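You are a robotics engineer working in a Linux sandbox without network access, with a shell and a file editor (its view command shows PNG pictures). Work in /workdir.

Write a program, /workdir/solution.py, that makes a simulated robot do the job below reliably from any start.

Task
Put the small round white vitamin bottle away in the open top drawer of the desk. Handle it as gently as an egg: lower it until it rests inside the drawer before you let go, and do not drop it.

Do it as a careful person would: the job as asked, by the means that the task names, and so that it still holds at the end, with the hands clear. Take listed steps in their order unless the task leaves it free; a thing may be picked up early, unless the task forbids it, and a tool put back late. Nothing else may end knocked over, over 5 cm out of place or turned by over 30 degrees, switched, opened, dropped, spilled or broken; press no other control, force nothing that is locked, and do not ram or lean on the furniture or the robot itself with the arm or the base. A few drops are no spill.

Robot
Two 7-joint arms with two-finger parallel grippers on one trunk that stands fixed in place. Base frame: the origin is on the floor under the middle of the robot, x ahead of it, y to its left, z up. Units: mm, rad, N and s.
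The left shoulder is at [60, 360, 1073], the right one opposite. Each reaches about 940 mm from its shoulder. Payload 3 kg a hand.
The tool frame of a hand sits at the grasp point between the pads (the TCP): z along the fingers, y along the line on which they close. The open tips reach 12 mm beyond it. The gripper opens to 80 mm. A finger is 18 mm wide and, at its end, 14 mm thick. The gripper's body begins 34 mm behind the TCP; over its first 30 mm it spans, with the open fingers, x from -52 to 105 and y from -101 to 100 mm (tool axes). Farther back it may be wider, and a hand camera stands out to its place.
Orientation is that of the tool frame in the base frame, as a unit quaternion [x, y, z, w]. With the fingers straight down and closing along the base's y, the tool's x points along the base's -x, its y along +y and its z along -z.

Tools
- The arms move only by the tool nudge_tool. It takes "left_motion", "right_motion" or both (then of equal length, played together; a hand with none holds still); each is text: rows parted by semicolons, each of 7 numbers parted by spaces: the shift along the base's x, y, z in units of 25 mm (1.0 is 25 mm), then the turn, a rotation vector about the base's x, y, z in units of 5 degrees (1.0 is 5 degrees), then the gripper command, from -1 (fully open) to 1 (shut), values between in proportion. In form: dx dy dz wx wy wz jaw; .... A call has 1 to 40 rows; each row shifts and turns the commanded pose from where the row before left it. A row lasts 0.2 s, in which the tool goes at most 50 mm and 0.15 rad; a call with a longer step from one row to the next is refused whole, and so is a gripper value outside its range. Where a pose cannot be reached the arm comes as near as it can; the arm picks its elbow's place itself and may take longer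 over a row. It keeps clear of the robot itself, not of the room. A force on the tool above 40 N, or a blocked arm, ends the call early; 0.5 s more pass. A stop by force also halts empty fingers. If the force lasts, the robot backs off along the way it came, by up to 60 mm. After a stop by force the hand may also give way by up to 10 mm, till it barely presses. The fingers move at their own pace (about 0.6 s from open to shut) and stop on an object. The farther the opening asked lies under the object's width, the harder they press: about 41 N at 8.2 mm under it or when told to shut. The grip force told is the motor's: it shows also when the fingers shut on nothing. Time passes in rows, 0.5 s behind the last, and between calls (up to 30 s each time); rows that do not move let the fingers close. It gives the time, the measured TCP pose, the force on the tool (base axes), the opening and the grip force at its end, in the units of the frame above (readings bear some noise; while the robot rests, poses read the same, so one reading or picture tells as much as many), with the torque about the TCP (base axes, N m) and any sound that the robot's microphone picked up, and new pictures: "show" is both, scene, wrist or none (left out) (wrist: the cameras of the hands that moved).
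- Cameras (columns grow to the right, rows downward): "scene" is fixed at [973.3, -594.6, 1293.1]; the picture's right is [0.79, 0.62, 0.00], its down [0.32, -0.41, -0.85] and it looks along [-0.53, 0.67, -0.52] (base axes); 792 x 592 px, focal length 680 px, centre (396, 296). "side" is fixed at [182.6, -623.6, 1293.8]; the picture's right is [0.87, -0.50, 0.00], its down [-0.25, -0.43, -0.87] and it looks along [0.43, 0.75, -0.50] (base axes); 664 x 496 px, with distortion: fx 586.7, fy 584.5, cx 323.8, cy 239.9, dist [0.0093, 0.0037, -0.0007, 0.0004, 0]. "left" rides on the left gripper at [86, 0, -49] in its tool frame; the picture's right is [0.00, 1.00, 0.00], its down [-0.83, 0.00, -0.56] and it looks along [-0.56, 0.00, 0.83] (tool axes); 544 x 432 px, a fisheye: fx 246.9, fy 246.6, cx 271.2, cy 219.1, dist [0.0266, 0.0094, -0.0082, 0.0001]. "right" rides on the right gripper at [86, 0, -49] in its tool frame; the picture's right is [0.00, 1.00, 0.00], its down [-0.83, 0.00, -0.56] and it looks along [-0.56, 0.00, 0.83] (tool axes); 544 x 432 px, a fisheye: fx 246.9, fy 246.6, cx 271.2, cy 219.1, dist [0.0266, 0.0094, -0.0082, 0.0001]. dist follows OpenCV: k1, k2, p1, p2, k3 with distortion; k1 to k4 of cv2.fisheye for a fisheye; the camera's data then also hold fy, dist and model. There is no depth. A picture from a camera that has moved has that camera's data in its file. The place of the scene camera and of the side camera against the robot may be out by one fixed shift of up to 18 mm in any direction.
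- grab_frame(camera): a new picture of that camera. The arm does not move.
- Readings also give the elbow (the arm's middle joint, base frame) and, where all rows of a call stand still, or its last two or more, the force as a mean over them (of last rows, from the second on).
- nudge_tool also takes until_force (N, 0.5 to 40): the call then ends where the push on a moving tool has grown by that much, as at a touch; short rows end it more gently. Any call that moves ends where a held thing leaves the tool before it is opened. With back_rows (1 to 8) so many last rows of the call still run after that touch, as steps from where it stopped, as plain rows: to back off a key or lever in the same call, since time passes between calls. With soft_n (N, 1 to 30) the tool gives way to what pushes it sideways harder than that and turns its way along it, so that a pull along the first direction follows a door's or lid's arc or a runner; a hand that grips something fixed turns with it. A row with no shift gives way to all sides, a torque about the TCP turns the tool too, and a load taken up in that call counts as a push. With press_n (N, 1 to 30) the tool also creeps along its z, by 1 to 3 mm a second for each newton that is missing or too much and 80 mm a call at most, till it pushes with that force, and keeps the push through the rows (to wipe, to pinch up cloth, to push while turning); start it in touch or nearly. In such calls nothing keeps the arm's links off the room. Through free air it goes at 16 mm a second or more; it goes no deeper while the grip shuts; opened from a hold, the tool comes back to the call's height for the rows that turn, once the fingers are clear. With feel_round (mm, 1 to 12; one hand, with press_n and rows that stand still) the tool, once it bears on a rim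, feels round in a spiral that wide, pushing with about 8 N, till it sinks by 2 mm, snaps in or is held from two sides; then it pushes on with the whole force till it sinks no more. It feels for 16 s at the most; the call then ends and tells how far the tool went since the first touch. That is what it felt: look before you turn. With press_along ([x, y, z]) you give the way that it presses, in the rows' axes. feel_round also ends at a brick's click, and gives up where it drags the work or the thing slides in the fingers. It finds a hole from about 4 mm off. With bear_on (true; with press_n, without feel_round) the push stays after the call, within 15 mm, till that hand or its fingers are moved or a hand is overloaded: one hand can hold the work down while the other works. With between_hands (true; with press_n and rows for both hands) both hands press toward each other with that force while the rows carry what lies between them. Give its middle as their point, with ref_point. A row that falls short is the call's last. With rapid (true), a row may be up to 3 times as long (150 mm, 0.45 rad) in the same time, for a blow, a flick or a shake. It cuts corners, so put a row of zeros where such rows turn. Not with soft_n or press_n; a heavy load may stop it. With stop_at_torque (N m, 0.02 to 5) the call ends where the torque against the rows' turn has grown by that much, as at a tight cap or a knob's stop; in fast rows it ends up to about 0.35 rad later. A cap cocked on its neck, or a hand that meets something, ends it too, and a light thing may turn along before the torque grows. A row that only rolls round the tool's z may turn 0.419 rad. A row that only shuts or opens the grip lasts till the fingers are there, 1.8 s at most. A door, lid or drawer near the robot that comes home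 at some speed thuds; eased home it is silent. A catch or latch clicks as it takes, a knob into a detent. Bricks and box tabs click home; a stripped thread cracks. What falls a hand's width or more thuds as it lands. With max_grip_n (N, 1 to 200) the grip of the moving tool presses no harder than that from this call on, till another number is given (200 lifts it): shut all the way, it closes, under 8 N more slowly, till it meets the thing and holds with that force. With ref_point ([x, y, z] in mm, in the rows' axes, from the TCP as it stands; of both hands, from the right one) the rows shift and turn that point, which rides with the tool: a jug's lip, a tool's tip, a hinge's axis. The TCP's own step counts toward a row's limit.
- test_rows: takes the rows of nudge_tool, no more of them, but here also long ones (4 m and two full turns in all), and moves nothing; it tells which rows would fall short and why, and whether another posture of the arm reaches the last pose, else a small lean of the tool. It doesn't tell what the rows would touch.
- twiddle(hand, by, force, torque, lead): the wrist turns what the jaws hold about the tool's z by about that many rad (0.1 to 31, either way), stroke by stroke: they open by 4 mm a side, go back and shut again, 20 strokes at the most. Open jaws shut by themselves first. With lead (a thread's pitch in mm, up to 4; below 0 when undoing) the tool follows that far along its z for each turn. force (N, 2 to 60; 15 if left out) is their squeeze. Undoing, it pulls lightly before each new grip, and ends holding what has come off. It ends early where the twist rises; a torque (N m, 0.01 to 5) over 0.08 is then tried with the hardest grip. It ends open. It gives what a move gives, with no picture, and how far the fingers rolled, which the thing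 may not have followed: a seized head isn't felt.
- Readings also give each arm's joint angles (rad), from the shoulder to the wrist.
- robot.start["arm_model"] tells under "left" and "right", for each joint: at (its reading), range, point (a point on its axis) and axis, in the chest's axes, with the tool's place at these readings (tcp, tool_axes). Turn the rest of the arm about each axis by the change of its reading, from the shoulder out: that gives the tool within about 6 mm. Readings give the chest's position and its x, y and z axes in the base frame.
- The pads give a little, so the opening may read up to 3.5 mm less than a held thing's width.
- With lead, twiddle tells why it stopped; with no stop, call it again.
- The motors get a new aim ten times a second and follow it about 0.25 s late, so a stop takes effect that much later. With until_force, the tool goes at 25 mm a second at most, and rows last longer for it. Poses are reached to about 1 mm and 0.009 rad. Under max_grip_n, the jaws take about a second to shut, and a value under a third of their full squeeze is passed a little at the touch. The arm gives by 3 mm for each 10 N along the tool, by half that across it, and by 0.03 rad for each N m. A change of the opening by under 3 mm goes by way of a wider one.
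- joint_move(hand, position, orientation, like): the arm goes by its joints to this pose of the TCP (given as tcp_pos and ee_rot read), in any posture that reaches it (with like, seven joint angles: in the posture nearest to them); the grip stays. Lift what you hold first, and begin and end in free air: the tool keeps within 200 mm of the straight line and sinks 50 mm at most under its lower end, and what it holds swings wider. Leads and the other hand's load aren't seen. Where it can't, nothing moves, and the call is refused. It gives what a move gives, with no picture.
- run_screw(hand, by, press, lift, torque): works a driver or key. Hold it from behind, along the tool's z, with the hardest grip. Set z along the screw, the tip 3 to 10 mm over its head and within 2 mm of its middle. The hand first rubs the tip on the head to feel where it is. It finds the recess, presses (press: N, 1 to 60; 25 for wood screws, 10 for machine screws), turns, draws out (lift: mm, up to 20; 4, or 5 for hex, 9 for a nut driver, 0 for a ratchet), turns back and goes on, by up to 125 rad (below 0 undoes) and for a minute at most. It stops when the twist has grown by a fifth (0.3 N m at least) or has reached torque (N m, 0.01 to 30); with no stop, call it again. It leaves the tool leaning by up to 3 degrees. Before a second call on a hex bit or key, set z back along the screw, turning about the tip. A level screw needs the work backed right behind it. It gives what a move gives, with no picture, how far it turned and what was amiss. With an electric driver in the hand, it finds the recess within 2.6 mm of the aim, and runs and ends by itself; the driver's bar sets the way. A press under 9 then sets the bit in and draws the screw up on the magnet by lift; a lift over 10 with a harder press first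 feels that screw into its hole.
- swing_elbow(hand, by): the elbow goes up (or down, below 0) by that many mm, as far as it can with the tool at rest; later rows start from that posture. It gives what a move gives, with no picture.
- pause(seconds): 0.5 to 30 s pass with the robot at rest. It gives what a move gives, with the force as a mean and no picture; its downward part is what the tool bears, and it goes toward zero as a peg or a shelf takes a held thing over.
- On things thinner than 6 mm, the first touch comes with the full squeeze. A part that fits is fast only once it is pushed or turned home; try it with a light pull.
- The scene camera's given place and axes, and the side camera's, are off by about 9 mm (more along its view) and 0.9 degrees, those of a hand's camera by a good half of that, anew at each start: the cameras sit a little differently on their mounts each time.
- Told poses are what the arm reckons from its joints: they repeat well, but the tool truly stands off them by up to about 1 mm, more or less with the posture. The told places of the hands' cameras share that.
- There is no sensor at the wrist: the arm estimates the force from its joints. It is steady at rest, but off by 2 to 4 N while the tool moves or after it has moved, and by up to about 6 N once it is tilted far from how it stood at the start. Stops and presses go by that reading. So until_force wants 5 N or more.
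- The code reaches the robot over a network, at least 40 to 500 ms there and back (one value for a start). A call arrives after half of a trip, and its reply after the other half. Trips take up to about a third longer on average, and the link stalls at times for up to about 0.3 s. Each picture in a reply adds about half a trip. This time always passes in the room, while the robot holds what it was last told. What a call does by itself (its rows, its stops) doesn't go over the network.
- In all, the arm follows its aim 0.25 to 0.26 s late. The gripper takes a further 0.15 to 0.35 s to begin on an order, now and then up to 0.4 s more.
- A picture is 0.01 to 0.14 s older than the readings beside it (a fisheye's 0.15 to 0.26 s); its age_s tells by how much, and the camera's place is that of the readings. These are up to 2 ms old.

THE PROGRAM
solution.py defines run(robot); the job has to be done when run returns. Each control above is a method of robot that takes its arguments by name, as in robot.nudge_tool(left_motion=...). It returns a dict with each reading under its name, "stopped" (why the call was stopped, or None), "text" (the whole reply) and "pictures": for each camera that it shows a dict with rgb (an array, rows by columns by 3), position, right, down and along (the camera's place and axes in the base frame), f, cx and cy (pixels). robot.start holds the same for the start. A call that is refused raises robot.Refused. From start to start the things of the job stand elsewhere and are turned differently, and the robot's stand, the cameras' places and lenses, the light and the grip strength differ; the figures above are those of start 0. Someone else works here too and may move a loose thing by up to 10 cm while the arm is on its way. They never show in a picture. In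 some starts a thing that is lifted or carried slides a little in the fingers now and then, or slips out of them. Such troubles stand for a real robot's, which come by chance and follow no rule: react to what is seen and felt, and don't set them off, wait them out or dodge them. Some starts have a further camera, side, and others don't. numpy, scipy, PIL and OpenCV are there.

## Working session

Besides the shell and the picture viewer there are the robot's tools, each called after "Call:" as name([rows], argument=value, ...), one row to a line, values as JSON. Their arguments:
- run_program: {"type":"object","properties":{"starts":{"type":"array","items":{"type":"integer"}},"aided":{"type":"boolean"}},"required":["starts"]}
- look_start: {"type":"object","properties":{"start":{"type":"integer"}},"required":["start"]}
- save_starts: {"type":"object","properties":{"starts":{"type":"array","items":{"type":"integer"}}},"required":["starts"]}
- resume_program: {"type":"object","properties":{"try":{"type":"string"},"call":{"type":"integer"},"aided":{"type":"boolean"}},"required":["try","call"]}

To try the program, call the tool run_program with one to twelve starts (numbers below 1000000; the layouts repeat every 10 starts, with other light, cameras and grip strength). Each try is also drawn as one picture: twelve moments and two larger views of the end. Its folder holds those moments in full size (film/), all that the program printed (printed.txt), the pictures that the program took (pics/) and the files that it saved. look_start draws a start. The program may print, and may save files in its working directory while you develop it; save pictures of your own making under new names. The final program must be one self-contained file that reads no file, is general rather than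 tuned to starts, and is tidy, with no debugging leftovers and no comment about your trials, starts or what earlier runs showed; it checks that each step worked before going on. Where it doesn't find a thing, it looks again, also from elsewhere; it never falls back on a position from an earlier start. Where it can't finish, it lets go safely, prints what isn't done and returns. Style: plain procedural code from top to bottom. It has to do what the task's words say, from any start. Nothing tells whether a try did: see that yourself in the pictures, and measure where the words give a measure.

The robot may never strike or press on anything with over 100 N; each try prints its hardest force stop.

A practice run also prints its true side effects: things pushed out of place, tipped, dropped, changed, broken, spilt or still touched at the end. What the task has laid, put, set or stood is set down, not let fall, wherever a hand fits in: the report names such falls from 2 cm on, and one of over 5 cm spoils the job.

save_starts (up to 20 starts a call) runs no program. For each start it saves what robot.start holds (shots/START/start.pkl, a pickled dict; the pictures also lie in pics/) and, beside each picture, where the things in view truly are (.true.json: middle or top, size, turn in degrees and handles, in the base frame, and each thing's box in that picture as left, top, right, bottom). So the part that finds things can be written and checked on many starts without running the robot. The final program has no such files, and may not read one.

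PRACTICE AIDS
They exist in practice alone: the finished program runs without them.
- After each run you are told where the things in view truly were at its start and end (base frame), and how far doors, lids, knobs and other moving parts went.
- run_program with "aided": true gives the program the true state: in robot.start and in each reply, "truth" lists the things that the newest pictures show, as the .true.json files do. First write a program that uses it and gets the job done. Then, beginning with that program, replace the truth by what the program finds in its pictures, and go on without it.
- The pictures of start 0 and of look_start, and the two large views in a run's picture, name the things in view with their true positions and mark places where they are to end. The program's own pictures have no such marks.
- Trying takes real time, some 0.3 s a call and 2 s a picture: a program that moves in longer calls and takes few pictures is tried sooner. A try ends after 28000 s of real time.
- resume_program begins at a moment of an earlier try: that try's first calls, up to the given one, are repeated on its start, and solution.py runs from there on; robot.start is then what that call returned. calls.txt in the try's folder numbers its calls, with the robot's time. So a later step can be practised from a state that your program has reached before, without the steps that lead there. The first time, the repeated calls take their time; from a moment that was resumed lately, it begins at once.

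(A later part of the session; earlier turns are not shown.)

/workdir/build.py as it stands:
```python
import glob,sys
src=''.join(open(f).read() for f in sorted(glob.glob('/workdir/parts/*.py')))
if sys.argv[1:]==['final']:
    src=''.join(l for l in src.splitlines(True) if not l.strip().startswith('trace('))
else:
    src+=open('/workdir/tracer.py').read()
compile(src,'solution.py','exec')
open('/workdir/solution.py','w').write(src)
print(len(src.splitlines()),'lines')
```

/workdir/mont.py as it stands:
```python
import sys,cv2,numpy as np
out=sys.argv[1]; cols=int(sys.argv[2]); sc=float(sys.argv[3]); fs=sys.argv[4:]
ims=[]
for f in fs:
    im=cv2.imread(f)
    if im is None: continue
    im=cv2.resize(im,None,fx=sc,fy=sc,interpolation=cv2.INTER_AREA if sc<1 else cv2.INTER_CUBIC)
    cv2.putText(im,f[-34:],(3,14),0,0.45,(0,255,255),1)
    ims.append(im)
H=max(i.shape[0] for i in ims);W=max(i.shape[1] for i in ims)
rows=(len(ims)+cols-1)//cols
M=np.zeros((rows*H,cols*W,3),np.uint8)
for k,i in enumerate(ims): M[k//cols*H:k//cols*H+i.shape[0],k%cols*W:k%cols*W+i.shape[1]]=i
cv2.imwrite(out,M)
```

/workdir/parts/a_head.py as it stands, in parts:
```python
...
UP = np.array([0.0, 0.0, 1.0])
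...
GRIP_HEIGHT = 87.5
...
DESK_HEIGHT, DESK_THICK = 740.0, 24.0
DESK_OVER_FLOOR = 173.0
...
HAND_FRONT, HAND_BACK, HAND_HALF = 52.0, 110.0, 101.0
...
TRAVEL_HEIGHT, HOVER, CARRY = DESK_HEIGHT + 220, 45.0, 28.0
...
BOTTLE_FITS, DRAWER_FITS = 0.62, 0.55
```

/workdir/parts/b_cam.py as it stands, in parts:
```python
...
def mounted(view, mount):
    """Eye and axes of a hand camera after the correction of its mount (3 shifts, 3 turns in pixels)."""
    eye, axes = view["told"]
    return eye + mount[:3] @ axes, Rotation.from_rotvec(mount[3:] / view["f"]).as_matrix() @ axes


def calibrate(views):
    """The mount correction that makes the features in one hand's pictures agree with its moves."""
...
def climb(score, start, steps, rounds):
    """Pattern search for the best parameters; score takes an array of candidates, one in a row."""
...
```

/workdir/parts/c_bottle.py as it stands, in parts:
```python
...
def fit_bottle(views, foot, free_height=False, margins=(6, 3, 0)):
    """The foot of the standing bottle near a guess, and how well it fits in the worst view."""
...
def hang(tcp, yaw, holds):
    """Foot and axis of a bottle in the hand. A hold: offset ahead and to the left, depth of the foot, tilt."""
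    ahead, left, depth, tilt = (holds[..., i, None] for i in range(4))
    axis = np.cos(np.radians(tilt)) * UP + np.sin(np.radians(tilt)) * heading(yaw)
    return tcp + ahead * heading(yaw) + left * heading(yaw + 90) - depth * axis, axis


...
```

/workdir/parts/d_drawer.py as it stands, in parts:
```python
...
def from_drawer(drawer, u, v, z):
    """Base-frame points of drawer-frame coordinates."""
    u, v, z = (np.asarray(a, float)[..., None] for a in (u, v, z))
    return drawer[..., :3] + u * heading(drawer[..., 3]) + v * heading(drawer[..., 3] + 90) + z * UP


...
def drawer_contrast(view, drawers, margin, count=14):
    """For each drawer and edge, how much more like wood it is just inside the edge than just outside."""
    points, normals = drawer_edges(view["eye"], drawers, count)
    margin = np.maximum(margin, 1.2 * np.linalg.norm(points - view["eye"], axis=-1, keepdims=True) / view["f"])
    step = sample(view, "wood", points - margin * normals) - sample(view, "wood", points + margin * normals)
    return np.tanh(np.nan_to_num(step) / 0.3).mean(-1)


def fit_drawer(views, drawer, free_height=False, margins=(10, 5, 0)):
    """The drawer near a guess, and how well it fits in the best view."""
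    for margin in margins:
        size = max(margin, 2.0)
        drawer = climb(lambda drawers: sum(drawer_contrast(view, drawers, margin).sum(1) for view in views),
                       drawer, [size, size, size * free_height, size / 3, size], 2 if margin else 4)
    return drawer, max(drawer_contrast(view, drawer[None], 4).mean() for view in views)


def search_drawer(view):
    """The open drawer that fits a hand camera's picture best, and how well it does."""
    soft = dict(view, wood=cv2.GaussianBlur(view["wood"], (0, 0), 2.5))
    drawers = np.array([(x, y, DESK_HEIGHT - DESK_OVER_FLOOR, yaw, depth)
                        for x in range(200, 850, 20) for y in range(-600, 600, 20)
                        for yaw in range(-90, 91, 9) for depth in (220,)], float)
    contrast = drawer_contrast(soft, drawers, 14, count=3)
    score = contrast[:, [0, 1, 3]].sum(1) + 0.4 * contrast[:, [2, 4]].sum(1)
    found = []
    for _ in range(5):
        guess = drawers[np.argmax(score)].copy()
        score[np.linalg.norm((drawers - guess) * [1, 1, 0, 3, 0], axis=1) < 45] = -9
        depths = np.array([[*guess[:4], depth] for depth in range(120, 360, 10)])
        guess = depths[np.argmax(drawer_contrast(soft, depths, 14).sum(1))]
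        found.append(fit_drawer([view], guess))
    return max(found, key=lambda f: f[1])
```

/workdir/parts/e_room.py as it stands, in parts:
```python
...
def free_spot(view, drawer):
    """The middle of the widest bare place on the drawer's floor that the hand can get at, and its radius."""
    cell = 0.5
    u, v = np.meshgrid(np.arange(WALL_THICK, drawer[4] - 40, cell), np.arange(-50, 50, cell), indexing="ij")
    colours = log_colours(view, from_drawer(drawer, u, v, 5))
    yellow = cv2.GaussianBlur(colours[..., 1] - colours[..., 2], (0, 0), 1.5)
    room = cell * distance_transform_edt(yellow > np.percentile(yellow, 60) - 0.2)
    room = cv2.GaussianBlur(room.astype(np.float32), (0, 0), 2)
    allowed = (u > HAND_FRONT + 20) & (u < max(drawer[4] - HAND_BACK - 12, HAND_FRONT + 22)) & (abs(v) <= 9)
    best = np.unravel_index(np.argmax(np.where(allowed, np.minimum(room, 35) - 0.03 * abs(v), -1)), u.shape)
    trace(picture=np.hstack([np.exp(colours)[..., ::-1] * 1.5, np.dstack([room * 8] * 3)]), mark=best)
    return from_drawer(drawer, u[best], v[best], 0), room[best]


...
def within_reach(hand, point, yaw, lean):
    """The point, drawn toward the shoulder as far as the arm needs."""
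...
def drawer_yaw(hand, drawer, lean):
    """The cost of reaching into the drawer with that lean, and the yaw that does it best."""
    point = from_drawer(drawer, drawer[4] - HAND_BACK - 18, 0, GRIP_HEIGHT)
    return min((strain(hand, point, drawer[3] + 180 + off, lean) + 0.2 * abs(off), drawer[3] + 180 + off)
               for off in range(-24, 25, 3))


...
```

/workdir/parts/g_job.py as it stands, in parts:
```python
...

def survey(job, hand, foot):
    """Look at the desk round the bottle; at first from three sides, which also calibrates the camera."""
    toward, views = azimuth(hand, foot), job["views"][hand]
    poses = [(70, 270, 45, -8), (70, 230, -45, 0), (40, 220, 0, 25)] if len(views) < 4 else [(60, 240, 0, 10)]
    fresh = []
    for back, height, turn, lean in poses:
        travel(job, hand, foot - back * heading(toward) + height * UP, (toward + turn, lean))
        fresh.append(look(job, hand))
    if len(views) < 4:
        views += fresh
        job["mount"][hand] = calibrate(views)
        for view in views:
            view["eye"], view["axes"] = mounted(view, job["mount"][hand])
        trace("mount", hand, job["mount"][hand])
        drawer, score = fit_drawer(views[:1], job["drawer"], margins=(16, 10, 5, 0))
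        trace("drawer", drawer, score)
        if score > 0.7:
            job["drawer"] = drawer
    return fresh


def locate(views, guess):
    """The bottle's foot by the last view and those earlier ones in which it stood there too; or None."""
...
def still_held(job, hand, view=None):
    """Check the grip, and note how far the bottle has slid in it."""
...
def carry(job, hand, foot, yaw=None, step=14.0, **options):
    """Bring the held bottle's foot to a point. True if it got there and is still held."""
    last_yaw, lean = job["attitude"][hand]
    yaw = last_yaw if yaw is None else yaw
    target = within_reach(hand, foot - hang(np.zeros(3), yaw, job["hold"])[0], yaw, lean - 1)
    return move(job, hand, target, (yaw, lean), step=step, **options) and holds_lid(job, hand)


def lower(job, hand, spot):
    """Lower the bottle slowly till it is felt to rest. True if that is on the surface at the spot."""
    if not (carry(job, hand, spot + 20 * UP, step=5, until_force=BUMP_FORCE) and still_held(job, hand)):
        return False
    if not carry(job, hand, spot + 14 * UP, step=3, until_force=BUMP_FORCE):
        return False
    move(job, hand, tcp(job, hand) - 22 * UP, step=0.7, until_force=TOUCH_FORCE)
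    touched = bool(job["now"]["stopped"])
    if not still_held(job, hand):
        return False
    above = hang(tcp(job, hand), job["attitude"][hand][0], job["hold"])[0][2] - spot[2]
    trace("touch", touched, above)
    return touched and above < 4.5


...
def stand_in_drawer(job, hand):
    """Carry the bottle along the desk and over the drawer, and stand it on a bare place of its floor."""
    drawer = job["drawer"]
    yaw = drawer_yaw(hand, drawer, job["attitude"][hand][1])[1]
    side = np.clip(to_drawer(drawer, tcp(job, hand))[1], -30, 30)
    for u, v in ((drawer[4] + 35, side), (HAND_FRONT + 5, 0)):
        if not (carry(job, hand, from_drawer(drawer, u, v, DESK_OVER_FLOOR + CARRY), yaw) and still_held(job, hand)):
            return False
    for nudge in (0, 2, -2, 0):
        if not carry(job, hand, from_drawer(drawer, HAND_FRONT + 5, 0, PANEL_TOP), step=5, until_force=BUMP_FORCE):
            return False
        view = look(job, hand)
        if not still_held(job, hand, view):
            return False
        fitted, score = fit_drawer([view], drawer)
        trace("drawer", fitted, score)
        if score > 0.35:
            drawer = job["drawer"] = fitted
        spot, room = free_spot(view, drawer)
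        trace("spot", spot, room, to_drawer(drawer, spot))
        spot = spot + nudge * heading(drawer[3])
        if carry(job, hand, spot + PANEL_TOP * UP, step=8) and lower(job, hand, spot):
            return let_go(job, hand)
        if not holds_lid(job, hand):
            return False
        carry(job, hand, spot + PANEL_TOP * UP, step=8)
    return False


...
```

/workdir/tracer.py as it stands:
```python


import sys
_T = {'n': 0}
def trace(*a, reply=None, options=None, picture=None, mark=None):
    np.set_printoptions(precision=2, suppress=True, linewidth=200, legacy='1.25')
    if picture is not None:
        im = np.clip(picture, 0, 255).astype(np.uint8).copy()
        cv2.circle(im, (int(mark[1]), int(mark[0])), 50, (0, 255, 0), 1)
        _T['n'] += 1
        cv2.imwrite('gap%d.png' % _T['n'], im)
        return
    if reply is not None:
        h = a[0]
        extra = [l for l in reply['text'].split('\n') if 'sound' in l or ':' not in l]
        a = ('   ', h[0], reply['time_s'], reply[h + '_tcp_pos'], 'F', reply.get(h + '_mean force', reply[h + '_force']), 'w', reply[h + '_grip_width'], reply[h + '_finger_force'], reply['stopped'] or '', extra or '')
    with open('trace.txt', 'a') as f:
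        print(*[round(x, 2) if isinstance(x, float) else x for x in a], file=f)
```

```bash
cd /workdir && python mont.py v/a.png 4 1 runs/010_start100/gap1.png runs/010_start101/gap1.png runs/010_start101/gap2.png runs/010_start101/gap4.png; grep -v '  off' runs/010_start101/trace.txt | grep -v '^    ' | head -32 | cut -c1-150
```

```text
drawer [ 399.25 -188.25  567.      0.5   217.75] 0.8445569
plan [858.81  84.06 740.  ] ('left', -19.056685064099785, 20, False)
mount left [ 3.32 -0.9   0.79 -3.46 -0.64  2.31]
drawer [ 481.   -190.25  567.      0.33  144.75] 0.5336498
seen [861.44  85.38 740.  ] 0.97
located 3 [861.62  85.19 740.  ] 0.94 free [861.62  85.19 740.38]
plan [861.62  85.19 740.  ] ('left', -18.922702859878605, 20, False)
seen [862.38  85.75 740.  ] 0.99
located 4 [862.    85.56 740.  ] 0.93 free [860.88  85.94 741.69]
seen [861.44  86.12 740.  ] 0.94
located 5 [861.81  85.75 740.  ] 0.92 free [860.69  86.12 741.69]
hold [-0.   0.  88.4  0. ] [-1.05  1.55 86.75  0.05] 0.95
in hand [ 0.4  -0.15 88.25 -0.  ] 0.97
in hand [ 4.35 -1.25 88.25  4.3 ] 0.93
in hand [-0.1  -0.5  88.15  0.35] 0.92
touch True 0.15
in hand [-1.85 -1.15 88.5  -1.  ] 0.91
in hand [-1.15 -1.9  94.3  -0.95] 0.94
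again
plan [736.59  89.7  740.  ] ('left', -21.776637052546352, 0, True)
seen [738.27  88.2  740.  ] 0.96
located 1 [738.27  88.2  740.  ] 0.96 free [736.21  89.14 743.56]
plan [738.27  88.2  740.  ] ('left', -21.836771868472162, 0, True)
seen [738.46  88.39 740.  ] 0.97
located 2 [738.46  88.39 740.  ] 0.96 free [737.15  88.95 742.25]
seen [738.09  89.33 740.  ] 0.95
located 3 [738.09  88.77 740.  ] 0.96 free [737.34  89.33 741.88]
hold [-0.04  0.   87.6   0.  ] [-1.14  1.4  85.8  -0.35] 0.95
in hand [-0.49  0.3  87.55  0.  ] 0.82
in hand [-1.44 -0.95 86.7   0.8 ] 0.85
in hand [-2.09 -0.8  86.8   0.15] 0.91
in hand [-1.79 -0.8  86.1   0.3 ] 0.98
```

View /workdir/v/a.png

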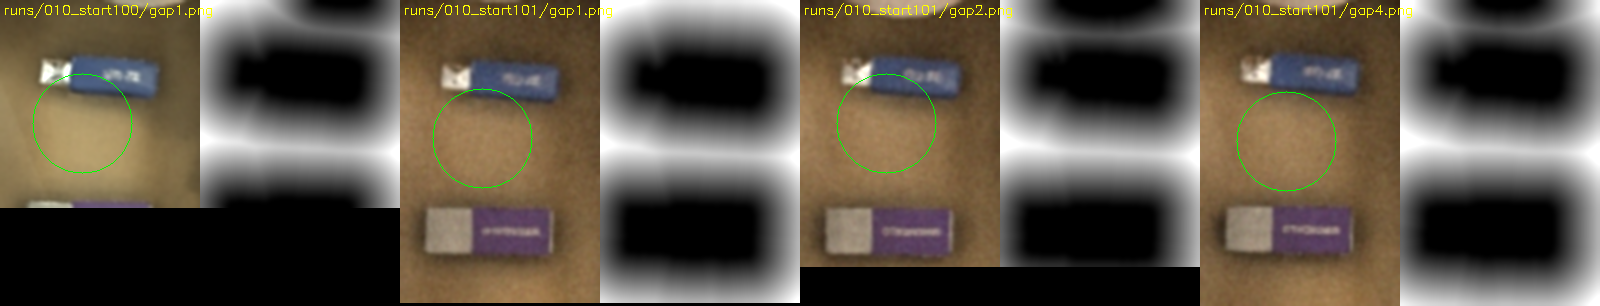

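```bash
cd /workdir && python - <<'EOF'
def sub(f,a,b):
    s=open(f).read(); assert s.count(a)==1,(f,a,s.count(a)); open(f,'w').write(s.replace(a,b))
sub('parts/d_drawer.py','def fit_drawer(views, drawer, free_height=False, margins=(10, 5, 0)):','def fit_drawer(view, drawer, free_depth):')
sub('parts/d_drawer.py','''    """The drawer near a guess, and how well it fits in the best view."""
    for margin in margins:
        size = max(margin, 2.0)
        drawer = climb(lambda drawers: sum(drawer_contrast(view, drawers, margin).sum(1) for view in views),
                       drawer, [size, size, size * free_height, size / 3, size], 2 if margin else 4)
    return drawer, max(drawer_contrast(view, drawer[None], 4).mean() for view in views)''','''    """The drawer near a guess, and how well it fits the view."""
    for margin in (12, 5, 0):
        size = max(margin, 2.0)
        drawer = climb(lambda drawers: drawer_contrast(view, drawers, margin).sum(1),
                       drawer, [size, size, 0, size / 3, size * free_depth], 2 if margin else 4)
    return drawer, drawer_contrast(view, drawer[None], 4).mean()''')
sub('parts/d_drawer.py','fit_drawer([view], guess)','fit_drawer(view, guess, True)')
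sub('parts/g_job.py','''        job["mount"][hand] = calibrate(views)
        for view in views:
            view["eye"], view["axes"] = mounted(view, job["mount"][hand])
        trace("mount", hand, job["mount"][hand])
        drawer, score = fit_drawer(views[:1], job["drawer"], margins=(16, 10, 5, 0))
        trace("drawer", drawer, score)
        if score > 0.7:
            job["drawer"] = drawer
    return fresh
''','''        set_mount(job, hand, calibrate(views))
        seen = locate(fresh, foot)
        if seen is not None:
            level, score = fit_bottle(fresh, seen, free_height=True)
            trace("level", level, score)
            if score > BOTTLE_FITS and abs(level[2] - DESK_HEIGHT) < 9:
                shift = views[0]["axes"] @ UP * (DESK_HEIGHT - level[2])
                set_mount(job, hand, job["mount"][hand] + [*shift, 0, 0, 0])
        drawer, score = fit_drawer(views[0], job["drawer"], True)
        trace("mount", hand, job["mount"][hand], "drawer", drawer, score)
        if score > 0.7 and abs(drawer[4] - job["drawer"][4]) < 15:
            job["drawer"] = drawer
    return fresh
''')
sub('parts/g_job.py','''def survey(''','''def set_mount(job, hand, mount):
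    job["mount"][hand] = mount
    for view in job["views"][hand]:
        view["eye"], view["axes"] = mounted(view, mount)


def survey(''')
sub('parts/g_job.py','''    target = within_reach(hand, foot - hang(np.zeros(3), yaw, job["hold"])[0], yaw, lean - 1)
''','''    target = foot - hang(np.zeros(3), yaw, job["hold"])[0]
''')
sub('parts/g_job.py','''    yaw = drawer_yaw(hand, drawer, job["attitude"][hand][1])[1]
''','''    lean = job["attitude"][hand][1]
    yaw = drawer_yaw(hand, drawer, lean)[1]
''')
sub('parts/g_job.py','''        if not (carry(job, hand, from_drawer(drawer, u, v, DESK_OVER_FLOOR + CARRY), yaw) and still_held(job, hand)):
''','''        point = within_reach(hand, from_drawer(drawer, u, v, DESK_OVER_FLOOR + CARRY + GRIP_HEIGHT), yaw, lean)
        if not (carry(job, hand, point - GRIP_HEIGHT * UP, yaw) and still_held(job, hand)):
''')
sub('parts/g_job.py','fit_drawer([view], drawer)','fit_drawer(view, drawer, False)')
sub('parts/g_job.py','above < 4.5','above < 3')
sub('parts/e_room.py','drawer[4] - HAND_BACK - 12','drawer[4] - HAND_BACK - 6')
sub('parts/e_room.py','drawer[4] - HAND_BACK - 18','drawer[4] - HAND_BACK - 20')
EOF
cat > sub.py <<'EOF'
def sub(f,a,b):
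    f='/workdir/parts/'+f
    s=open(f).read(); assert s.count(a)==1,(f,a,s.count(a)); open(f,'w').write(s.replace(a,b))
EOF
cat > rep.py <<'EOF'
import sys,glob,re
for d in sorted(glob.glob(f'/workdir/runs/{sys.argv[1]}_*')):
    try: L=open(d+'/trace.txt').read().splitlines()
    except Exception: print(d,'no trace'); continue
    o=[]
    for l in L:
        w=l.split()
        if l.startswith('plan'): 
            m=re.search(r"\('(\w)\w+', (-?\d+)\S* (-?\d+), (\w)",l); t='P:'+','.join(m.groups()) if m else l
            if not o or not o[-1].startswith('P:'): o.append(t)
            else: o[-1]=t
        elif l.startswith('level'): o.append('lv'+re.findall(r'[\d.]+',l)[2])
        elif l.startswith('spot'): o.append('room%.1f u%.1f v%.0f'%tuple(float(x) for x in re.search(r'\] (\S+) \((\S+), (\S+),',l).groups()))
        elif l.startswith('touch'): o.append('T'+w[2]+('' if w[1]=='True' else '!'))
        elif l.startswith('in hand'):
            x=[float(v) for v in re.findall(r'-?[\d.]+',l)]
            if x[4]<.6 or abs(x[3])>5 or abs(x[1])>2.5: o.append('hold%s'%x)
        elif l.startswith('hold'): o.append('grip')
        elif l.startswith('final'): o.append('fin'+w[-3])
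        elif l.startswith('  off'):
            x=[float(v) for v in re.findall(r'-?[\d.]+',l)]
            if max(map(abs,x[:3]))>2.2 or x[3]>1.5: o.append('off%s'%x)
        elif l.startswith('    '):
            r=l[l.index(' w ')+3:].split(None,2)
            if len(r)>2 and 'changed by as much' not in r[2]: o.append('<'+w[1]+' '+r[2][:160]+'>')
        elif w[0] not in('drawer','seen','located','mount'): o.append(l[:80])
    print(d.split('/')[-1],' '.join(o))
EOF
python build.py
```

```text
825 lines
```

Call:
run_program(starts=[110,111,102,103,104,105,106,107,108,109])

```text
start 110: the program ran to its end; ended at 94 s after 39 calls; force stops 0; side effects: none; picture: runs/011_start110/film.png
truly, at the start (base frame, mm): vitamin bottle middle [620.0, 141.0, 788.0], turned -164.0 degrees; top desk drawer top [711.0, -117.0, 567.0], turned -45.0 degrees; lid middle [620.0, 141.0, 830.0], turned -164.0 degrees; drinking straw middle [594.0, 508.0, 844.0], turned -47.0 degrees; plastic cup middle [612.0, 503.0, 820.0], turned -45.0 degrees; ballpoint pen middle [600.0, 410.0, 746.0], turned 14.0 degrees; spare keycap middle [649.0, 403.0, 745.0], turned -10.0 degrees; felt marker middle [584.0, 434.0, 746.0], turned -66.0 degrees; marker cap middle [633.0, 456.0, 747.0], turned -66.0 degrees; short pen middle [540.0, 476.0, 743.0], turned 73.0 degrees; earbud case lid middle [508.0, 499.0, 751.0], turned to -0.0 degrees (shut 0.0, open 105.0); empty earbud case middle [508.0, 499.0, 744.0], turned -15.0 degrees
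truly, at the end (base frame, mm): vitamin bottle middle [663.0, -179.0, 615.0], turned 56.0 degrees; top desk drawer top [711.0, -117.0, 567.0], turned -45.0 degrees; lid middle [663.0, -179.0, 657.0], turned 56.0 degrees; drinking straw middle [594.0, 508.0, 844.0], turned -47.0 degrees; top desk drawer middle [691.0, -138.0, 609.0], slid to 280.0 (shut 0.0, open 290.0); plastic cup middle [612.0, 503.0, 820.0], turned -45.0 degrees; earbud case lid middle [508.0, 499.0, 751.0], turned to -0.0 degrees (shut 0.0, open 105.0); empty earbud case middle [508.0, 499.0, 744.0], turned -15.0 degrees; short pen middle [540.0, 476.0, 743.0], turned 73.0 degrees; eraser middle [687.0, -150.0, 573.0], turned -46.0 degrees; usb stick middle [630.0, -199.0, 571.0], turned -50.0 degrees; felt marker middle [584.0, 434.0, 746.0], turned -66.0 degrees; highlighter middle [736.0, -93.0, 576.0], turned -42.0 degrees; memory stick middle [557.0, 549.0, 745.0], turned 155.0 degrees; ballpoint pen middle [600.0, 410.0, 746.0], turned 14.0 degrees; taped cardboard box middle [419.0, 733.0, 817.0], turned -45.0 degrees
truly, parts that move: earbud case lid turns from 0 (shut) to 105 (open) degrees: -0 at the start, -0 to -0 on the way, -0 at the end; top desk drawer slides from 0 (shut) to 290 (open) mm: 280 at the start, 280 to 280 on the way, 280 at the end; low c synth key slides from 0 (shut) to 6 (open) mm: -0 at the start, -0 to -0 on the way, -0 at the end; low d synth key slides from 0 (shut) to 6 (open) mm: -0 at the start, -0 to -0 on the way, -0 at the end; low e synth key slides from 0 (shut) to 6 (open) mm: -0 at the start, -0 to -0 on the way, -0 at the end; low f synth key slides from 0 (shut) to 6 (open) mm: -0 at the start, -0 to -0 on the way, -0 at the end; low g synth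 key slides from 0 (shut) to 6 (open) mm: -0 at the start, -0 to -0 on the way, -0 at the end; low a synth key slides from 0 (shut) to 6 (open) mm: -0 at the start, -0 to -0 on the way, -0 at the end
The bottle stands in the drawer.

start 111: the program ran to its end; ended at 130 s after 63 calls; force stops 0; side effects: none; picture: runs/011_start111/film.png
truly, at the start (base frame, mm): vitamin bottle middle [861.0, 85.0, 788.0], turned -58.0 degrees; top desk drawer top [570.0, -186.0, 567.0], turned -90.0 degrees; lid middle [861.0, 85.0, 830.0], turned -58.0 degrees; ballpoint pen middle [864.0, 266.0, 746.0], turned -31.0 degrees; spare keycap middle [894.0, 225.0, 745.0], turned -55.0 degrees; felt marker middle [870.0, 294.0, 746.0], turned -111.0 degrees
truly, at the end (base frame, mm): vitamin bottle middle [490.0, -194.0, 615.0], turned 144.0 degrees; top desk drawer top [570.0, -186.0, 567.0], turned -90.0 degrees; lid middle [490.0, -194.0, 657.0], turned 144.0 degrees; top desk drawer middle [541.0, -186.0, 609.0], slid to 280.0 (shut 0.0, open 290.0); eraser middle [530.0, -192.0, 573.0], turned -91.0 degrees; usb stick middle [455.0, -186.0, 571.0], turned -95.0 degrees; highlighter middle [605.0, -186.0, 576.0], turned -87.0 degrees; usb stick middle [680.0, -192.0, 571.0], turned -83.0 degrees
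truly, parts that move: low c synth key slides from 0 (shut) to 6 (open) mm: -0 at the start, -0 to -0 on the way, -0 at the end; low d synth key slides from 0 (shut) to 6 (open) mm: -0 at the start, -0 to -0 on the way, -0 at the end; earbud case lid turns from 0 (shut) to 105 (open) degrees: -0 at the start, -0 to -0 on the way, -0 at the end; laptop control key slides from 0 (shut) to 1 (open) mm: -0 at the start, -0 to -0 on the way, -0 at the end; low e synth key slides from 0 (shut) to 6 (open) mm: -0 at the start, -0 to -0 on the way, -0 at the end; low c sharp synth key slides from 0 (shut) to 6 (open) mm: -0 at the start, -0 to -0 on the way, -0 at the end; low d sharp synth key slides from 0 (shut) to 6 (open) mm: -0 at the start, -0 to -0 on the way, -0 at the end; low f synth key slides from 0 (shut) to 6 (open) mm: -0 at the start, -0 to -0 on the way, -0 at the end
The bottle stands in the drawer.

start 102: the program ran to its end; ended at 105 s after 48 calls; force stops 0; side effects: none; picture: runs/011_start102/film.png
truly, at the start (base frame, mm): vitamin bottle middle [660.0, 171.0, 788.0], turned 55.0 degrees; top desk drawer top [711.0, -117.0, 567.0], turned -45.0 degrees; lid middle [660.0, 171.0, 830.0], turned 55.0 degrees; drinking straw middle [594.0, 508.0, 844.0], turned -47.0 degrees; plastic cup middle [611.0, 503.0, 820.0], turned -45.0 degrees; ballpoint pen middle [599.0, 410.0, 746.0], turned 14.0 degrees; spare keycap middle [649.0, 403.0, 745.0], turned -10.0 degrees; felt marker middle [584.0, 435.0, 746.0], turned -66.0 degrees; marker cap middle [633.0, 457.0, 747.0], turned -66.0 degrees; short pen middle [539.0, 476.0, 743.0], turned 73.0 degrees; earbud case lid middle [508.0, 499.0, 751.0], turned to -0.0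 degrees (shut 0.0, open 105.0); empty earbud case middle [508.0, 499.0, 744.0], turned -15.0 degrees; memory stick middle [557.0, 550.0, 745.0], turned 155.0 degrees; laptop cable plug middle [856.0, 546.0, 918.0], turned -28.0 degrees; laptop control key middle [896.0, 531.0, 932.0], slid to -0.0 (shut 0.0, open 1.0); laptop function key middle [915.0, 521.0, 932.0], slid to -0.0 (shut 0.0, open 1.0)
truly, at the end (base frame, mm): vitamin bottle middle [661.0, -180.0, 615.0], turned 33.0 degrees; top desk drawer top [711.0, -117.0, 567.0], turned -45.0 degrees; lid middle [661.0, -180.0, 657.0], turned 33.0 degrees; drinking straw middle [594.0, 508.0, 844.0], turned -47.0 degrees; top desk drawer middle [691.0, -137.0, 609.0], slid to 280.0 (shut 0.0, open 290.0); plastic cup middle [611.0, 503.0, 820.0], turned -45.0 degrees; earbud case lid middle [508.0, 499.0, 751.0], turned to -0.0 degrees (shut 0.0, open 105.0); empty earbud case middle [508.0, 499.0, 744.0], turned -15.0 degrees; short pen middle [539.0, 476.0, 743.0], turned 73.0 degrees; eraser middle [687.0, -150.0, 573.0], turned -46.0 degrees; usb stick middle [630.0, -198.0, 571.0], turned -50.0 degrees; felt marker middle [584.0, 435.0, 746.0], turned -66.0 degrees; highlighter middle [736.0, -92.0, 576.0], turned -42.0 degrees; memory stick middle [557.0, 550.0, 745.0], turned 155.0 degrees; ballpoint pen middle [599.0, 410.0, 746.0], turned 14.0 degrees; taped cardboard box middle [419.0, 733.0, 817.0], turned -45.0 degrees
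truly, parts that move: earbud case lid turns from 0 (shut) to 105 (open) degrees: -0 at the start, -0 to -0 on the way, -0 at the end; laptop control key slides from 0 (shut) to 1 (open) mm: -0 at the start, -0 to -0 on the way, -0 at the end; laptop function key slides from 0 (shut) to 1 (open) mm: -0 at the start, -0 to -0 on the way, -0 at the end; low c synth key slides from 0 (shut) to 6 (open) mm: -0 at the start, -0 to -0 on the way, -0 at the end; low d synth key slides from 0 (shut) to 6 (open) mm: -0 at the start, -0 to -0 on the way, -0 at the end; low e synth key slides from 0 (shut) to 6 (open) mm: -0 at the start, -0 to -0 on the way, -0 at the end; low f synth key slides from 0 (shut) to 6 (open) mm: -0 at the start, -0 to -0 on the way, -0 at the end; low c sharp synth key slides from 0 (shut) to 6 (open) mm: -0 at the start, -0 to -0 on the way, -0 at the end
The bottle stands in the drawer.

start 103: the program ran to its end; ended at 417 s after 144 calls; force stops 0; side effects: none; picture: runs/011_start103/film.png
truly, at the start (base frame, mm): vitamin bottle middle [825.0, 52.0, 788.0], turned 6.0 degrees; top desk drawer top [520.0, -236.0, 567.0], turned -90.0 degrees; top desk drawer middle [491.0, -236.0, 609.0], slid to 280.0 (shut 0.0, open 290.0)
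truly, at the end (base frame, mm): vitamin bottle middle [825.0, 52.0, 788.0], turned 6.0 degrees; top desk drawer top [520.0, -236.0, 567.0], turned -90.0 degrees; lid middle [825.0, 52.0, 830.0], turned 6.0 degrees; spare keycap middle [844.0, 175.0, 745.0], turned -55.0 degrees; ballpoint pen middle [814.0, 216.0, 746.0], turned -31.0 degrees; marker cap middle [871.0, 225.0, 747.0], turned -111.0 degrees; low c synth key middle [980.0, -72.0, 777.0], slid to -0.0 (shut 0.0, open 6.0); felt marker middle [820.0, 244.0, 746.0], turned -111.0 degrees; low d synth key middle [977.0, -93.0, 777.0], slid to -0.0 (shut 0.0, open 6.0); plastic cup middle [888.0, 273.0, 820.0], turned -90.0 degrees; low c sharp synth key middle [1008.0, -81.0, 781.0], slid to -0.0 (shut 0.0, open 6.0); low e synth key middle [982.0, -113.0, 777.0], slid to -0.0 (shut 0.0, open 6.0); drinking straw middle [879.0, 288.0, 844.0], turned -92.0 degrees; low d sharp synth key middle [1009.0, -101.0, 781.0], slid to -0.0 (shut 0.0, open 6.0); low f synth key middle [984.0, -131.0, 777.0], slid to -0.0 (shut 0.0, open 6.0); low g synth key middle [981.0, -152.0, 777.0], slid to -0.0 (shut 0.0, open 6.0)
truly, parts that move: top desk drawer slides from 0 (shut) to 290 (open) mm: 280 at the start, 280 to 280 on the way, 280 at the end; low c synth key slides from 0 (shut) to 6 (open) mm: -0 at the start, -0 to -0 on the way, -0 at the end; low d synth key slides from 0 (shut) to 6 (open) mm: -0 at the start, -0 to -0 on the way, -0 at the end; laptop control key slides from 0 (shut) to 1 (open) mm: -0 at the start, -0 to -0 on the way, -0 at the end; earbud case lid turns from 0 (shut) to 105 (open) degrees: -0 at the start, -0 to -0 on the way, -0 at the end; low e synth key slides from 0 (shut) to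 6 (open) mm: -0 at the start, -0 to -0 on the way, -0 at the end; low c sharp synth key slides from 0 (shut) to 6 (open) mm: -0 at the start, -0 to -0 on the way, -0 at the end; low d sharp synth key slides from 0 (shut) to 6 (open) mm: -0 at the start, -0 to -0 on the way, -0 at the end
Not done: the bottle could not be taken.

start 104: the program ran to its end; ended at 87 s after 38 calls; force stops 0; side effects: none; picture: runs/011_start104/film.png
truly, at the start (base frame, mm): vitamin bottle middle [554.0, 317.0, 788.0], turned 155.0 degrees; top desk drawer top [711.0, -47.0, 567.0], turned -45.0 degrees; lid middle [554.0, 317.0, 830.0], turned 155.0 degrees; drinking straw middle [594.0, 578.0, 844.0], turned -47.0 degrees; plastic cup middle [612.0, 573.0, 820.0], turned -45.0 degrees; ballpoint pen middle [600.0, 481.0, 746.0], turned 14.0 degrees; felt marker middle [584.0, 505.0, 746.0], turned -66.0 degrees; spare keycap middle [649.0, 473.0, 745.0], turned -10.0 degrees; marker cap middle [633.0, 527.0, 747.0], turned -66.0 degrees; short pen middle [540.0, 546.0, 743.0], turned 73.0 degrees; earbud case lid middle [508.0, 569.0, 751.0], turned to -0.0 degrees (shut 0.0, open 105.0); empty earbud case middle [508.0, 569.0, 744.0], turned -15.0 degrees; memory stick middle [557.0, 620.0, 745.0], turned 155.0 degrees
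truly, at the end (base frame, mm): vitamin bottle middle [662.0, -109.0, 615.0], turned 24.0 degrees; top desk drawer top [711.0, -47.0, 567.0], turned -45.0 degrees; lid middle [662.0, -109.0, 657.0], turned 24.0 degrees; top desk drawer middle [691.0, -67.0, 609.0], slid to 280.0 (shut 0.0, open 290.0); eraser middle [687.0, -79.0, 573.0], turned -46.0 degrees; usb stick middle [630.0, -128.0, 571.0], turned -50.0 degrees; highlighter middle [736.0, -22.0, 576.0], turned -42.0 degrees; usb stick middle [793.0, 27.0, 571.0], turned -38.0 degrees
truly, parts that move: earbud case lid turns from 0 (shut) to 105 (open) degrees: -0 at the start, -0 to -0 on the way, -0 at the end; low c synth key slides from 0 (shut) to 6 (open) mm: -0 at the start, -0 to -0 on the way, -0 at the end; low d synth key slides from 0 (shut) to 6 (open) mm: -0 at the start, -0 to -0 on the way, -0 at the end; top desk drawer slides from 0 (shut) to 290 (open) mm: 280 at the start, 280 to 280 on the way, 280 at the end; low a synth key slides from 0 (shut) to 6 (open) mm: -0 at the start, -0 to -0 on the way, -0 at the end; low g synth key slides from 0 (shut) to 6 (open) mm: -0 at the start, -0 to -0 on the way, -0 at the end; middle d synth key slides from 0 (shut) to 6 (open) mm: -0 at the start, -0 to -0 on the way, -0 at the end; low b synth key slides from 0 (shut) to 6 (open) mm: -0 at the start, -0 to -0 on the way, -0 at the end
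The bottle stands in the drawer.

start 105: the program ran to its end; ended at 90 s after 39 calls; force stops 0; side effects: none; picture: runs/011_start105/film.png
truly, at the start (base frame, mm): vitamin bottle middle [646.0, 95.0, 788.0], turned -14.0 degrees; top desk drawer top [711.0, -117.0, 567.0], turned -45.0 degrees; lid middle [646.0, 95.0, 830.0], turned -14.0 degrees; ballpoint pen middle [600.0, 410.0, 746.0], turned 14.0 degrees; felt marker middle [584.0, 434.0, 746.0], turned -66.0 degrees; spare keycap middle [649.0, 403.0, 745.0], turned -10.0 degrees; drinking straw middle [594.0, 508.0, 844.0], turned -47.0 degrees; plastic cup middle [612.0, 503.0, 820.0], turned -45.0 degrees
truly, at the end (base frame, mm): vitamin bottle middle [660.0, -176.0, 615.0], turned -151.0 degrees; top desk drawer top [711.0, -117.0, 567.0], turned -45.0 degrees; lid middle [660.0, -176.0, 657.0], turned -151.0 degrees; drinking straw middle [594.0, 508.0, 844.0], turned -47.0 degrees; top desk drawer middle [691.0, -138.0, 609.0], slid to 280.0 (shut 0.0, open 290.0); plastic cup middle [612.0, 503.0, 820.0], turned -45.0 degrees; earbud case lid middle [508.0, 499.0, 751.0], turned to -0.0 degrees (shut 0.0, open 105.0); empty earbud case middle [508.0, 499.0, 744.0], turned -15.0 degrees; short pen middle [540.0, 476.0, 743.0], turned 73.0 degrees; eraser middle [687.0, -150.0, 573.0], turned -46.0 degrees; usb stick middle [630.0, -199.0, 571.0], turned -50.0 degrees; felt marker middle [584.0, 434.0, 746.0], turned -66.0 degrees; highlighter middle [736.0, -93.0, 576.0], turned -42.0 degrees; memory stick middle [557.0, 549.0, 745.0], turned 155.0 degrees; ballpoint pen middle [600.0, 410.0, 746.0], turned 14.0 degrees; taped cardboard box middle [419.0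, 733.0, 817.0], turned -45.0 degrees
truly, parts that move: earbud case lid turns from 0 (shut) to 105 (open) degrees: -0 at the start, -0 to -0 on the way, -0 at the end; top desk drawer slides from 0 (shut) to 290 (open) mm: 280 at the start, 280 to 280 on the way, 280 at the end; low d synth key slides from 0 (shut) to 6 (open) mm: -0 at the start, -0 to -0 on the way, -0 at the end; low c synth key slides from 0 (shut) to 6 (open) mm: -0 at the start, -0 to -0 on the way, -0 at the end; low e synth key slides from 0 (shut) to 6 (open) mm: -0 at the start, -0 to -0 on the way, -0 at the end; low f synth key slides from 0 (shut) to 6 (open) mm: -0 at the start, -0 to -0 on the way, -0 at the end; low g synth key slides from 0 (shut) to 6 (open) mm: -0 at the start, -0 to -0 on the way, -0 at the end; low a synth key slides from 0 (shut) to 6 (open) mm: -0 at the start, -0 to -0 on the way, -0 at the end
The bottle stands in the drawer.

start 106: the program ran to its end; ended at 97 s after 45 calls; force stops 0; side effects: none; picture: runs/011_start106/film.png
truly, at the start (base frame, mm): vitamin bottle middle [706.0, 155.0, 788.0], turned -84.0 degrees; top desk drawer top [747.0, -82.0, 567.0], turned -45.0 degrees; lid middle [706.0, 155.0, 830.0], turned -84.0 degrees; ballpoint pen middle [635.0, 446.0, 746.0], turned 14.0 degrees; felt marker middle [619.0, 470.0, 746.0], turned -66.0 degrees; drinking straw middle [630.0, 543.0, 844.0], turned -47.0 degrees; spare keycap middle [684.0, 438.0, 745.0], turned -10.0 degrees; plastic cup middle [647.0, 538.0, 820.0], turned -45.0 degrees; short pen middle [575.0, 511.0, 743.0], turned 73.0 degrees; earbud case lid middle [544.0, 534.0, 751.0], turned to -0.0 degrees (shut 0.0, open 105.0); marker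 cap middle [669.0, 492.0, 747.0], turned -66.0 degrees; empty earbud case middle [544.0, 534.0, 744.0], turned -15.0 degrees
truly, at the end (base frame, mm): vitamin bottle middle [690.0, -138.0, 615.0], turned -79.0 degrees; top desk drawer top [747.0, -82.0, 567.0], turned -45.0 degrees; lid middle [690.0, -138.0, 657.0], turned -79.0 degrees; top desk drawer middle [726.0, -102.0, 609.0], slid to 280.0 (shut 0.0, open 290.0); drinking straw middle [630.0, 543.0, 844.0], turned -47.0 degrees; plastic cup middle [647.0, 538.0, 820.0], turned -45.0 degrees; earbud case lid middle [544.0, 534.0, 751.0], turned to -0.0 degrees (shut 0.0, open 105.0); eraser middle [723.0, -114.0, 573.0], turned -46.0 degrees; usb stick middle [665.0, -163.0, 571.0], turned -50.0 degrees; empty earbud case middle [544.0, 534.0, 744.0], turned -15.0 degrees; highlighter middle [771.0, -57.0, 576.0], turned -42.0 degrees; short pen middle [575.0, 511.0, 743.0], turned 73.0 degrees; felt marker middle [619.0, 470.0, 746.0], turned -66.0 degrees; ballpoint pen middle [635.0, 446.0, 746.0], turned 14.0 degrees; memory stick middle [592.0, 585.0, 745.0], turned 155.0 degrees; usb stick middle [829.0, -8.0, 571.0], turned -38.0 degrees
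truly, parts that move: earbud case lid turns from 0 (shut) to 105 (open) degrees: -0 at the start, -0 to -0 on the way, -0 at the end; top desk drawer slides from 0 (shut) to 290 (open) mm: 280 at the start, 280 to 280 on the way, 280 at the end; low d synth key slides from 0 (shut) to 6 (open) mm: -0 at the start, -0 to -0 on the way, -0 at the end; low c synth key slides from 0 (shut) to 6 (open) mm: -0 at the start, -0 to -0 on the way, -0 at the end; low e synth key slides from 0 (shut) to 6 (open) mm: -0 at the start, -0 to -0 on the way, -0 at the end; low f synth key slides from 0 (shut) to 6 (open) mm: -0 at the start, -0 to -0 on the way, -0 at the end; low g synth key slides from 0 (shut) to 6 (open) mm: -0 at the start, -0 to -0 on the way, -0 at the end; low a synth key slides from 0 (shut) to 6 (open) mm: -0 at the start, -0 to -0 on the way, -0 at the end
The bottle stands in the drawer.

start 107: the program ran to its end; ended at 109 s after 61 calls; force stops 0; side effects: none; picture: runs/011_start107/film.png
truly, at the start (base frame, mm): vitamin bottle middle [541.0, 275.0, 788.0], turned -113.0 degrees; top desk drawer top [676.0, -82.0, 567.0], turned -45.0 degrees; lid middle [541.0, 275.0, 830.0], turned -113.0 degrees; drinking straw middle [559.0, 543.0, 844.0], turned -47.0 degrees; plastic cup middle [576.0, 538.0, 820.0], turned -45.0 degrees; ballpoint pen middle [564.0, 445.0, 746.0], turned 14.0 degrees; felt marker middle [548.0, 470.0, 746.0], turned -66.0 degrees; spare keycap middle [614.0, 438.0, 745.0], turned -10.0 degrees; marker cap middle [598.0, 492.0, 747.0], turned -66.0 degrees; short pen middle [504.0, 511.0, 743.0], turned 73.0 degrees; earbud case lid middle [473.0, 534.0, 751.0], turned to -0.0 degrees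 (shut 0.0, open 105.0); empty earbud case middle [473.0, 534.0, 744.0], turned -15.0 degrees; memory stick middle [522.0, 585.0, 745.0], turned 155.0 degrees; laptop cable plug middle [820.0, 581.0, 918.0], turned -28.0 degrees; laptop control key middle [861.0, 566.0, 932.0], slid to -0.0 (shut 0.0, open 1.0)
truly, at the end (base frame, mm): vitamin bottle middle [626.0, -144.0, 615.0], turned 123.0 degrees; top desk drawer top [676.0, -82.0, 567.0], turned -45.0 degrees; drinking straw middle [559.0, 543.0, 844.0], turned -47.0 degrees; plastic cup middle [576.0, 538.0, 820.0], turned -45.0 degrees; earbud case lid middle [473.0, 534.0, 751.0], turned to -0.0 degrees (shut 0.0, open 105.0); empty earbud case middle [473.0, 534.0, 744.0], turned -15.0 degrees; short pen middle [504.0, 511.0, 743.0], turned 73.0 degrees; felt marker middle [548.0, 470.0, 746.0], turned -66.0 degrees; ballpoint pen middle [564.0, 445.0, 746.0], turned 14.0 degrees; memory stick middle [522.0, 585.0, 745.0], turned 155.0 degrees; marker cap middle [598.0, 492.0, 747.0], turned -66.0 degrees; spare keycap middle [614.0, 438.0, 745.0], turned -10.0 degrees; drawstring lens pouch middle [531.0, 701.0, 814.0], turned -45.0 degrees; taped cardboard box middle [384.0, 769.0, 817.0], turned -45.0 degrees
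truly, parts that move: earbud case lid turns from 0 (shut) to 105 (open) degrees: -0 at the start, -0 to -0 on the way, -0 at the end; laptop control key slides from 0 (shut) to 1 (open) mm: -0 at the start, -0 to -0 on the way, -0 at the end; low c synth key slides from 0 (shut) to 6 (open) mm: -0 at the start, -0 to -0 on the way, -0 at the end; low d synth key slides from 0 (shut) to 6 (open) mm: -0 at the start, -0 to -0 on the way, -0 at the end; top desk drawer slides from 0 (shut) to 290 (open) mm: 280 at the start, 280 to 280.6 on the way, 280.6 at the end; low a synth key slides from 0 (shut) to 6 (open) mm: -0 at the start, -0 to -0 on the way, -0 at the end; low g synth key slides from 0 (shut) to 6 (open) mm: -0 at the start, -0 to -0 on the way, -0 at the end; middle d synth key slides from 0 (shut) to 6 (open) mm: -0 at the start, -0 to -0 on the way, -0 at the end
Not done: the bottle is out of reach.

start 108: the program ran to its end; ended at 398 s after 139 calls; force stops 0; side effects: none; picture: runs/011_start108/film.png
truly, at the start (base frame, mm): vitamin bottle middle [571.0, 342.0, 788.0], turned 105.0 degrees; top desk drawer top [782.0, -46.0, 567.0], turned -45.0 degrees; lid middle [571.0, 342.0, 830.0], turned 105.0 degrees; drinking straw middle [665.0, 579.0, 844.0], turned -47.0 degrees
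truly, at the end (base frame, mm): vitamin bottle middle [635.0, 237.0, 788.0], turned 105.0 degrees; top desk drawer top [782.0, -46.0, 567.0], turned -45.0 degrees; lid middle [635.0, 237.0, 830.0], turned 105.0 degrees; ballpoint pen middle [670.0, 481.0, 746.0], turned 14.0 degrees; spare keycap middle [720.0, 474.0, 745.0], turned -10.0 degrees; felt marker middle [654.0, 505.0, 746.0], turned -66.0 degrees; marker cap middle [704.0, 527.0, 747.0], turned -66.0 degrees; short pen middle [610.0, 547.0, 743.0], turned 73.0 degrees; plastic cup middle [682.0, 574.0, 820.0], turned -45.0 degrees; drinking straw middle [665.0, 579.0, 844.0], turned -47.0 degrees; earbud case lid middle [579.0, 569.0, 751.0], turned to -0.0 degrees (shut 0.0, open 105.0); empty earbud case middle [579.0, 569.0, 744.0], turned -15.0 degrees; memory stick middle [627.0, 620.0, 745.0], turned 155.0 degrees; low c synth key middle [991.0, 395.0, 777.0], slid to -0.0 (shut 0.0, open 6.0); top desk drawer middle [762.0, -67.0, 609.0], slid to 280.0 (shut 0.0, open 290.0); low d synth key middle [1004.0, 378.0, 777.0], slid to -0.0 (shut 0.0, open 6.0)
truly, parts that move: earbud case lid turns from 0 (shut) to 105 (open) degrees: -0 at the start, -0 to -0 on the way, -0 at the end; low c synth key slides from 0 (shut) to 6 (open) mm: -0 at the start, -0 to -0 on the way, -0 at the end; low d synth key slides from 0 (shut) to 6 (open) mm: -0 at the start, -0 to -0 on the way, -0 at the end; top desk drawer slides from 0 (shut) to 290 (open) mm: 280 at the start, 280 to 280 on the way, 280 at the end; low e synth key slides from 0 (shut) to 6 (open) mm: -0 at the start, -0 to -0 on the way, -0 at the end
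Not done: the bottle could not be taken.

start 109: the program ran to its end; ended at 399 s after 144 calls; force stops 0; side effects: none; picture: runs/011_start109/film.png
truly, at the start (base frame, mm): vitamin bottle middle [848.0, 334.0, 788.0], turned 53.0 degrees; top desk drawer top [747.0, -11.0, 567.0], turned -45.0 degrees; drinking straw middle [630.0, 614.0, 844.0], turned -47.0 degrees; ballpoint pen middle [635.0, 516.0, 746.0], turned 14.0 degrees; felt marker middle [619.0, 541.0, 746.0], turned -66.0 degrees; plastic cup middle [647.0, 609.0, 820.0], turned -45.0 degrees; lid middle [848.0, 334.0, 830.0], turned 53.0 degrees; spare keycap middle [684.0, 509.0, 745.0], turned -10.0 degrees; short pen middle [575.0, 582.0, 743.0], turned 73.0 degrees; earbud case lid middle [544.0, 605.0, 751.0], turned to -0.0 degrees (shut 0.0, open 105.0); empty earbud case middle [544.0, 605.0, 744.0], turned -15.0 degrees; marker cap middle [669.0, 563.0, 747.0], turned -66.0 degrees
truly, at the end (base frame, mm): vitamin bottle middle [848.0, 334.0, 788.0], turned 53.0 degrees; top desk drawer top [747.0, -11.0, 567.0], turned -45.0 degrees; lid middle [848.0, 334.0, 830.0], turned 53.0 degrees; low d synth key middle [968.0, 413.0, 777.0], slid to -0.0 (shut 0.0, open 6.0); low c synth key middle [956.0, 430.0, 777.0], slid to -0.0 (shut 0.0, open 6.0); low e synth key middle [987.0, 403.0, 777.0], slid to -0.0 (shut 0.0, open 6.0); low f synth key middle [1000.0, 391.0, 777.0], slid to -0.0 (shut 0.0, open 6.0); low g synth key middle [1013.0, 374.0, 777.0], slid to -0.0 (shut 0.0, open 6.0); low c sharp synth key middle [982.0, 444.0, 781.0], slid to -0.0 (shut 0.0, open 6.0); low d sharp synth key middle [997.0, 431.0, 781.0], slid to -0.0 (shut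 0.0, open 6.0); low a synth key middle [1027.0, 361.0, 777.0], slid to -0.0 (shut 0.0, open 6.0); low f sharp synth key middle [1026.0, 405.0, 781.0], slid to -0.0 (shut 0.0, open 6.0); low b synth key middle [1046.0, 351.0, 777.0], slid to -0.0 (shut 0.0, open 6.0); low g sharp synth key middle [1041.0, 392.0, 781.0], slid to -0.0 (shut 0.0, open 6.0); middle c synth key middle [1059.0, 339.0, 777.0], slid to -0.0 (shut 0.0, open 6.0); low a sharp synth key middle [1056.0, 379.0, 781.0], slid to -0.0 (shut 0.0, open 6.0)
truly, parts that move: earbud case lid turns from 0 (shut) to 105 (open) degrees: -0 at the start, -0 to -0 on the way, -0 at the end; low c synth key slides from 0 (shut) to 6 (open) mm: -0 at the start, -0 to -0 on the way, -0 at the end; low d synth key slides from 0 (shut) to 6 (open) mm: -0 at the start, -0 to -0 on the way, -0 at the end; low e synth key slides from 0 (shut) to 6 (open) mm: -0 at the start, -0 to -0 on the way, -0 at the end; low c sharp synth key slides from 0 (shut) to 6 (open) mm: -0 at the start, -0 to -0 on the way, -0 at the end; low f synth key slides from 0 (shut) to 6 (open) mm: -0 at the start, -0 to -0 on the way, -0 at the end; low d sharp synth key slides from 0 (shut) to 6 (open) mm: -0 at the start, -0 to -0 on the way, -0 at the end; low g synth key slides from 0 (shut) to 6 (open) mm: -0 at the start, -0 to -0 on the way, -0 at the end
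Not done: the bottle could not be taken.
```

```bash
cd /workdir && python rep.py 011
```

```text
011_start102 P:r,-138,-10,T lv742.06 P:r,-128,-10,T grip hold[-0.11, -0.2, 87.9, 0.1, 0.57] room25.1 u86.0 v-9 T0.97 fin0.96
011_start103 P:l,-202,-10,T lv745.44 P:l,-201,-15,T
011_start104 P:l,-5,-5,T lv741.69 P:l,-5,-5,T grip room24.7 u88.0 v-9 T-0.44 fin0.92
011_start105 P:r,37,0,T lv740.94 P:r,-12,0,T grip room25.2 u87.5 v-7 T-0.05 fin0.87
011_start106 P:r,-141,-15,T lv742.06 P:r,208,-15,T off[-19.55, -13.43, -0.6, 83.13] off[-15.25, -10.12, 61.4, 58.93] P:r,208,-15,T grip room24.9 u87.0 v0 T-0.3 fin0.96
011_start107 P:l,-10,0,T lv742.06 P:l,-9,0,T grip hold[-0.04, -1.75, 79.05, 3.6, 0.57] room25.1 u86.0 v-9 hold[11.11, -4.1, 89.95, 6.8, 0.59] T-2.12 SNAG hold[9.01, -3.65, 85.45, 3.45, 0.59] SNAG hold[8.71, -3.5, 85.3, 4.05, 0.54] hold[8.71, -3.65, 84.1, 4.4, 0.56] SNAG hold[10.26, -3.5, 84.3, 4.85, 0.57] SNAG again P:l,-9,0,T <98.5 stopped in row 3 (left hand): the held thing left the tool; the commanded pose is now the measured one > plan [1149.06  353.31  740.  ] None
011_start108 P:l,-2,0,F lv741.69 P:l,-2,0,F grip T0.39 again P:r,-133,-15,T lv741.5 P:r,-133,-15,T off[-16.93, -17.58, -1.1, 98.54] off[-2.03, -3.78, 5.6, 3.41] P:r,-133,-15,T
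011_start109 P:l,-112,-15,T lv738.5 P:l,-131,-15,T
011_start110 P:r,42,0,T lv743.19 P:r,-8,0,T grip off[-0.1, 0.21, -2.29, 0.39] room25.0 u85.0 v-9 T-1.89 fin0.94
011_start111 P:l,-18,20,F lv739.81 P:l,-18,20,F grip T0.2 again P:l,-21,0,T grip room25.2 u90.0 v-7 T0.25 fin0.91
```

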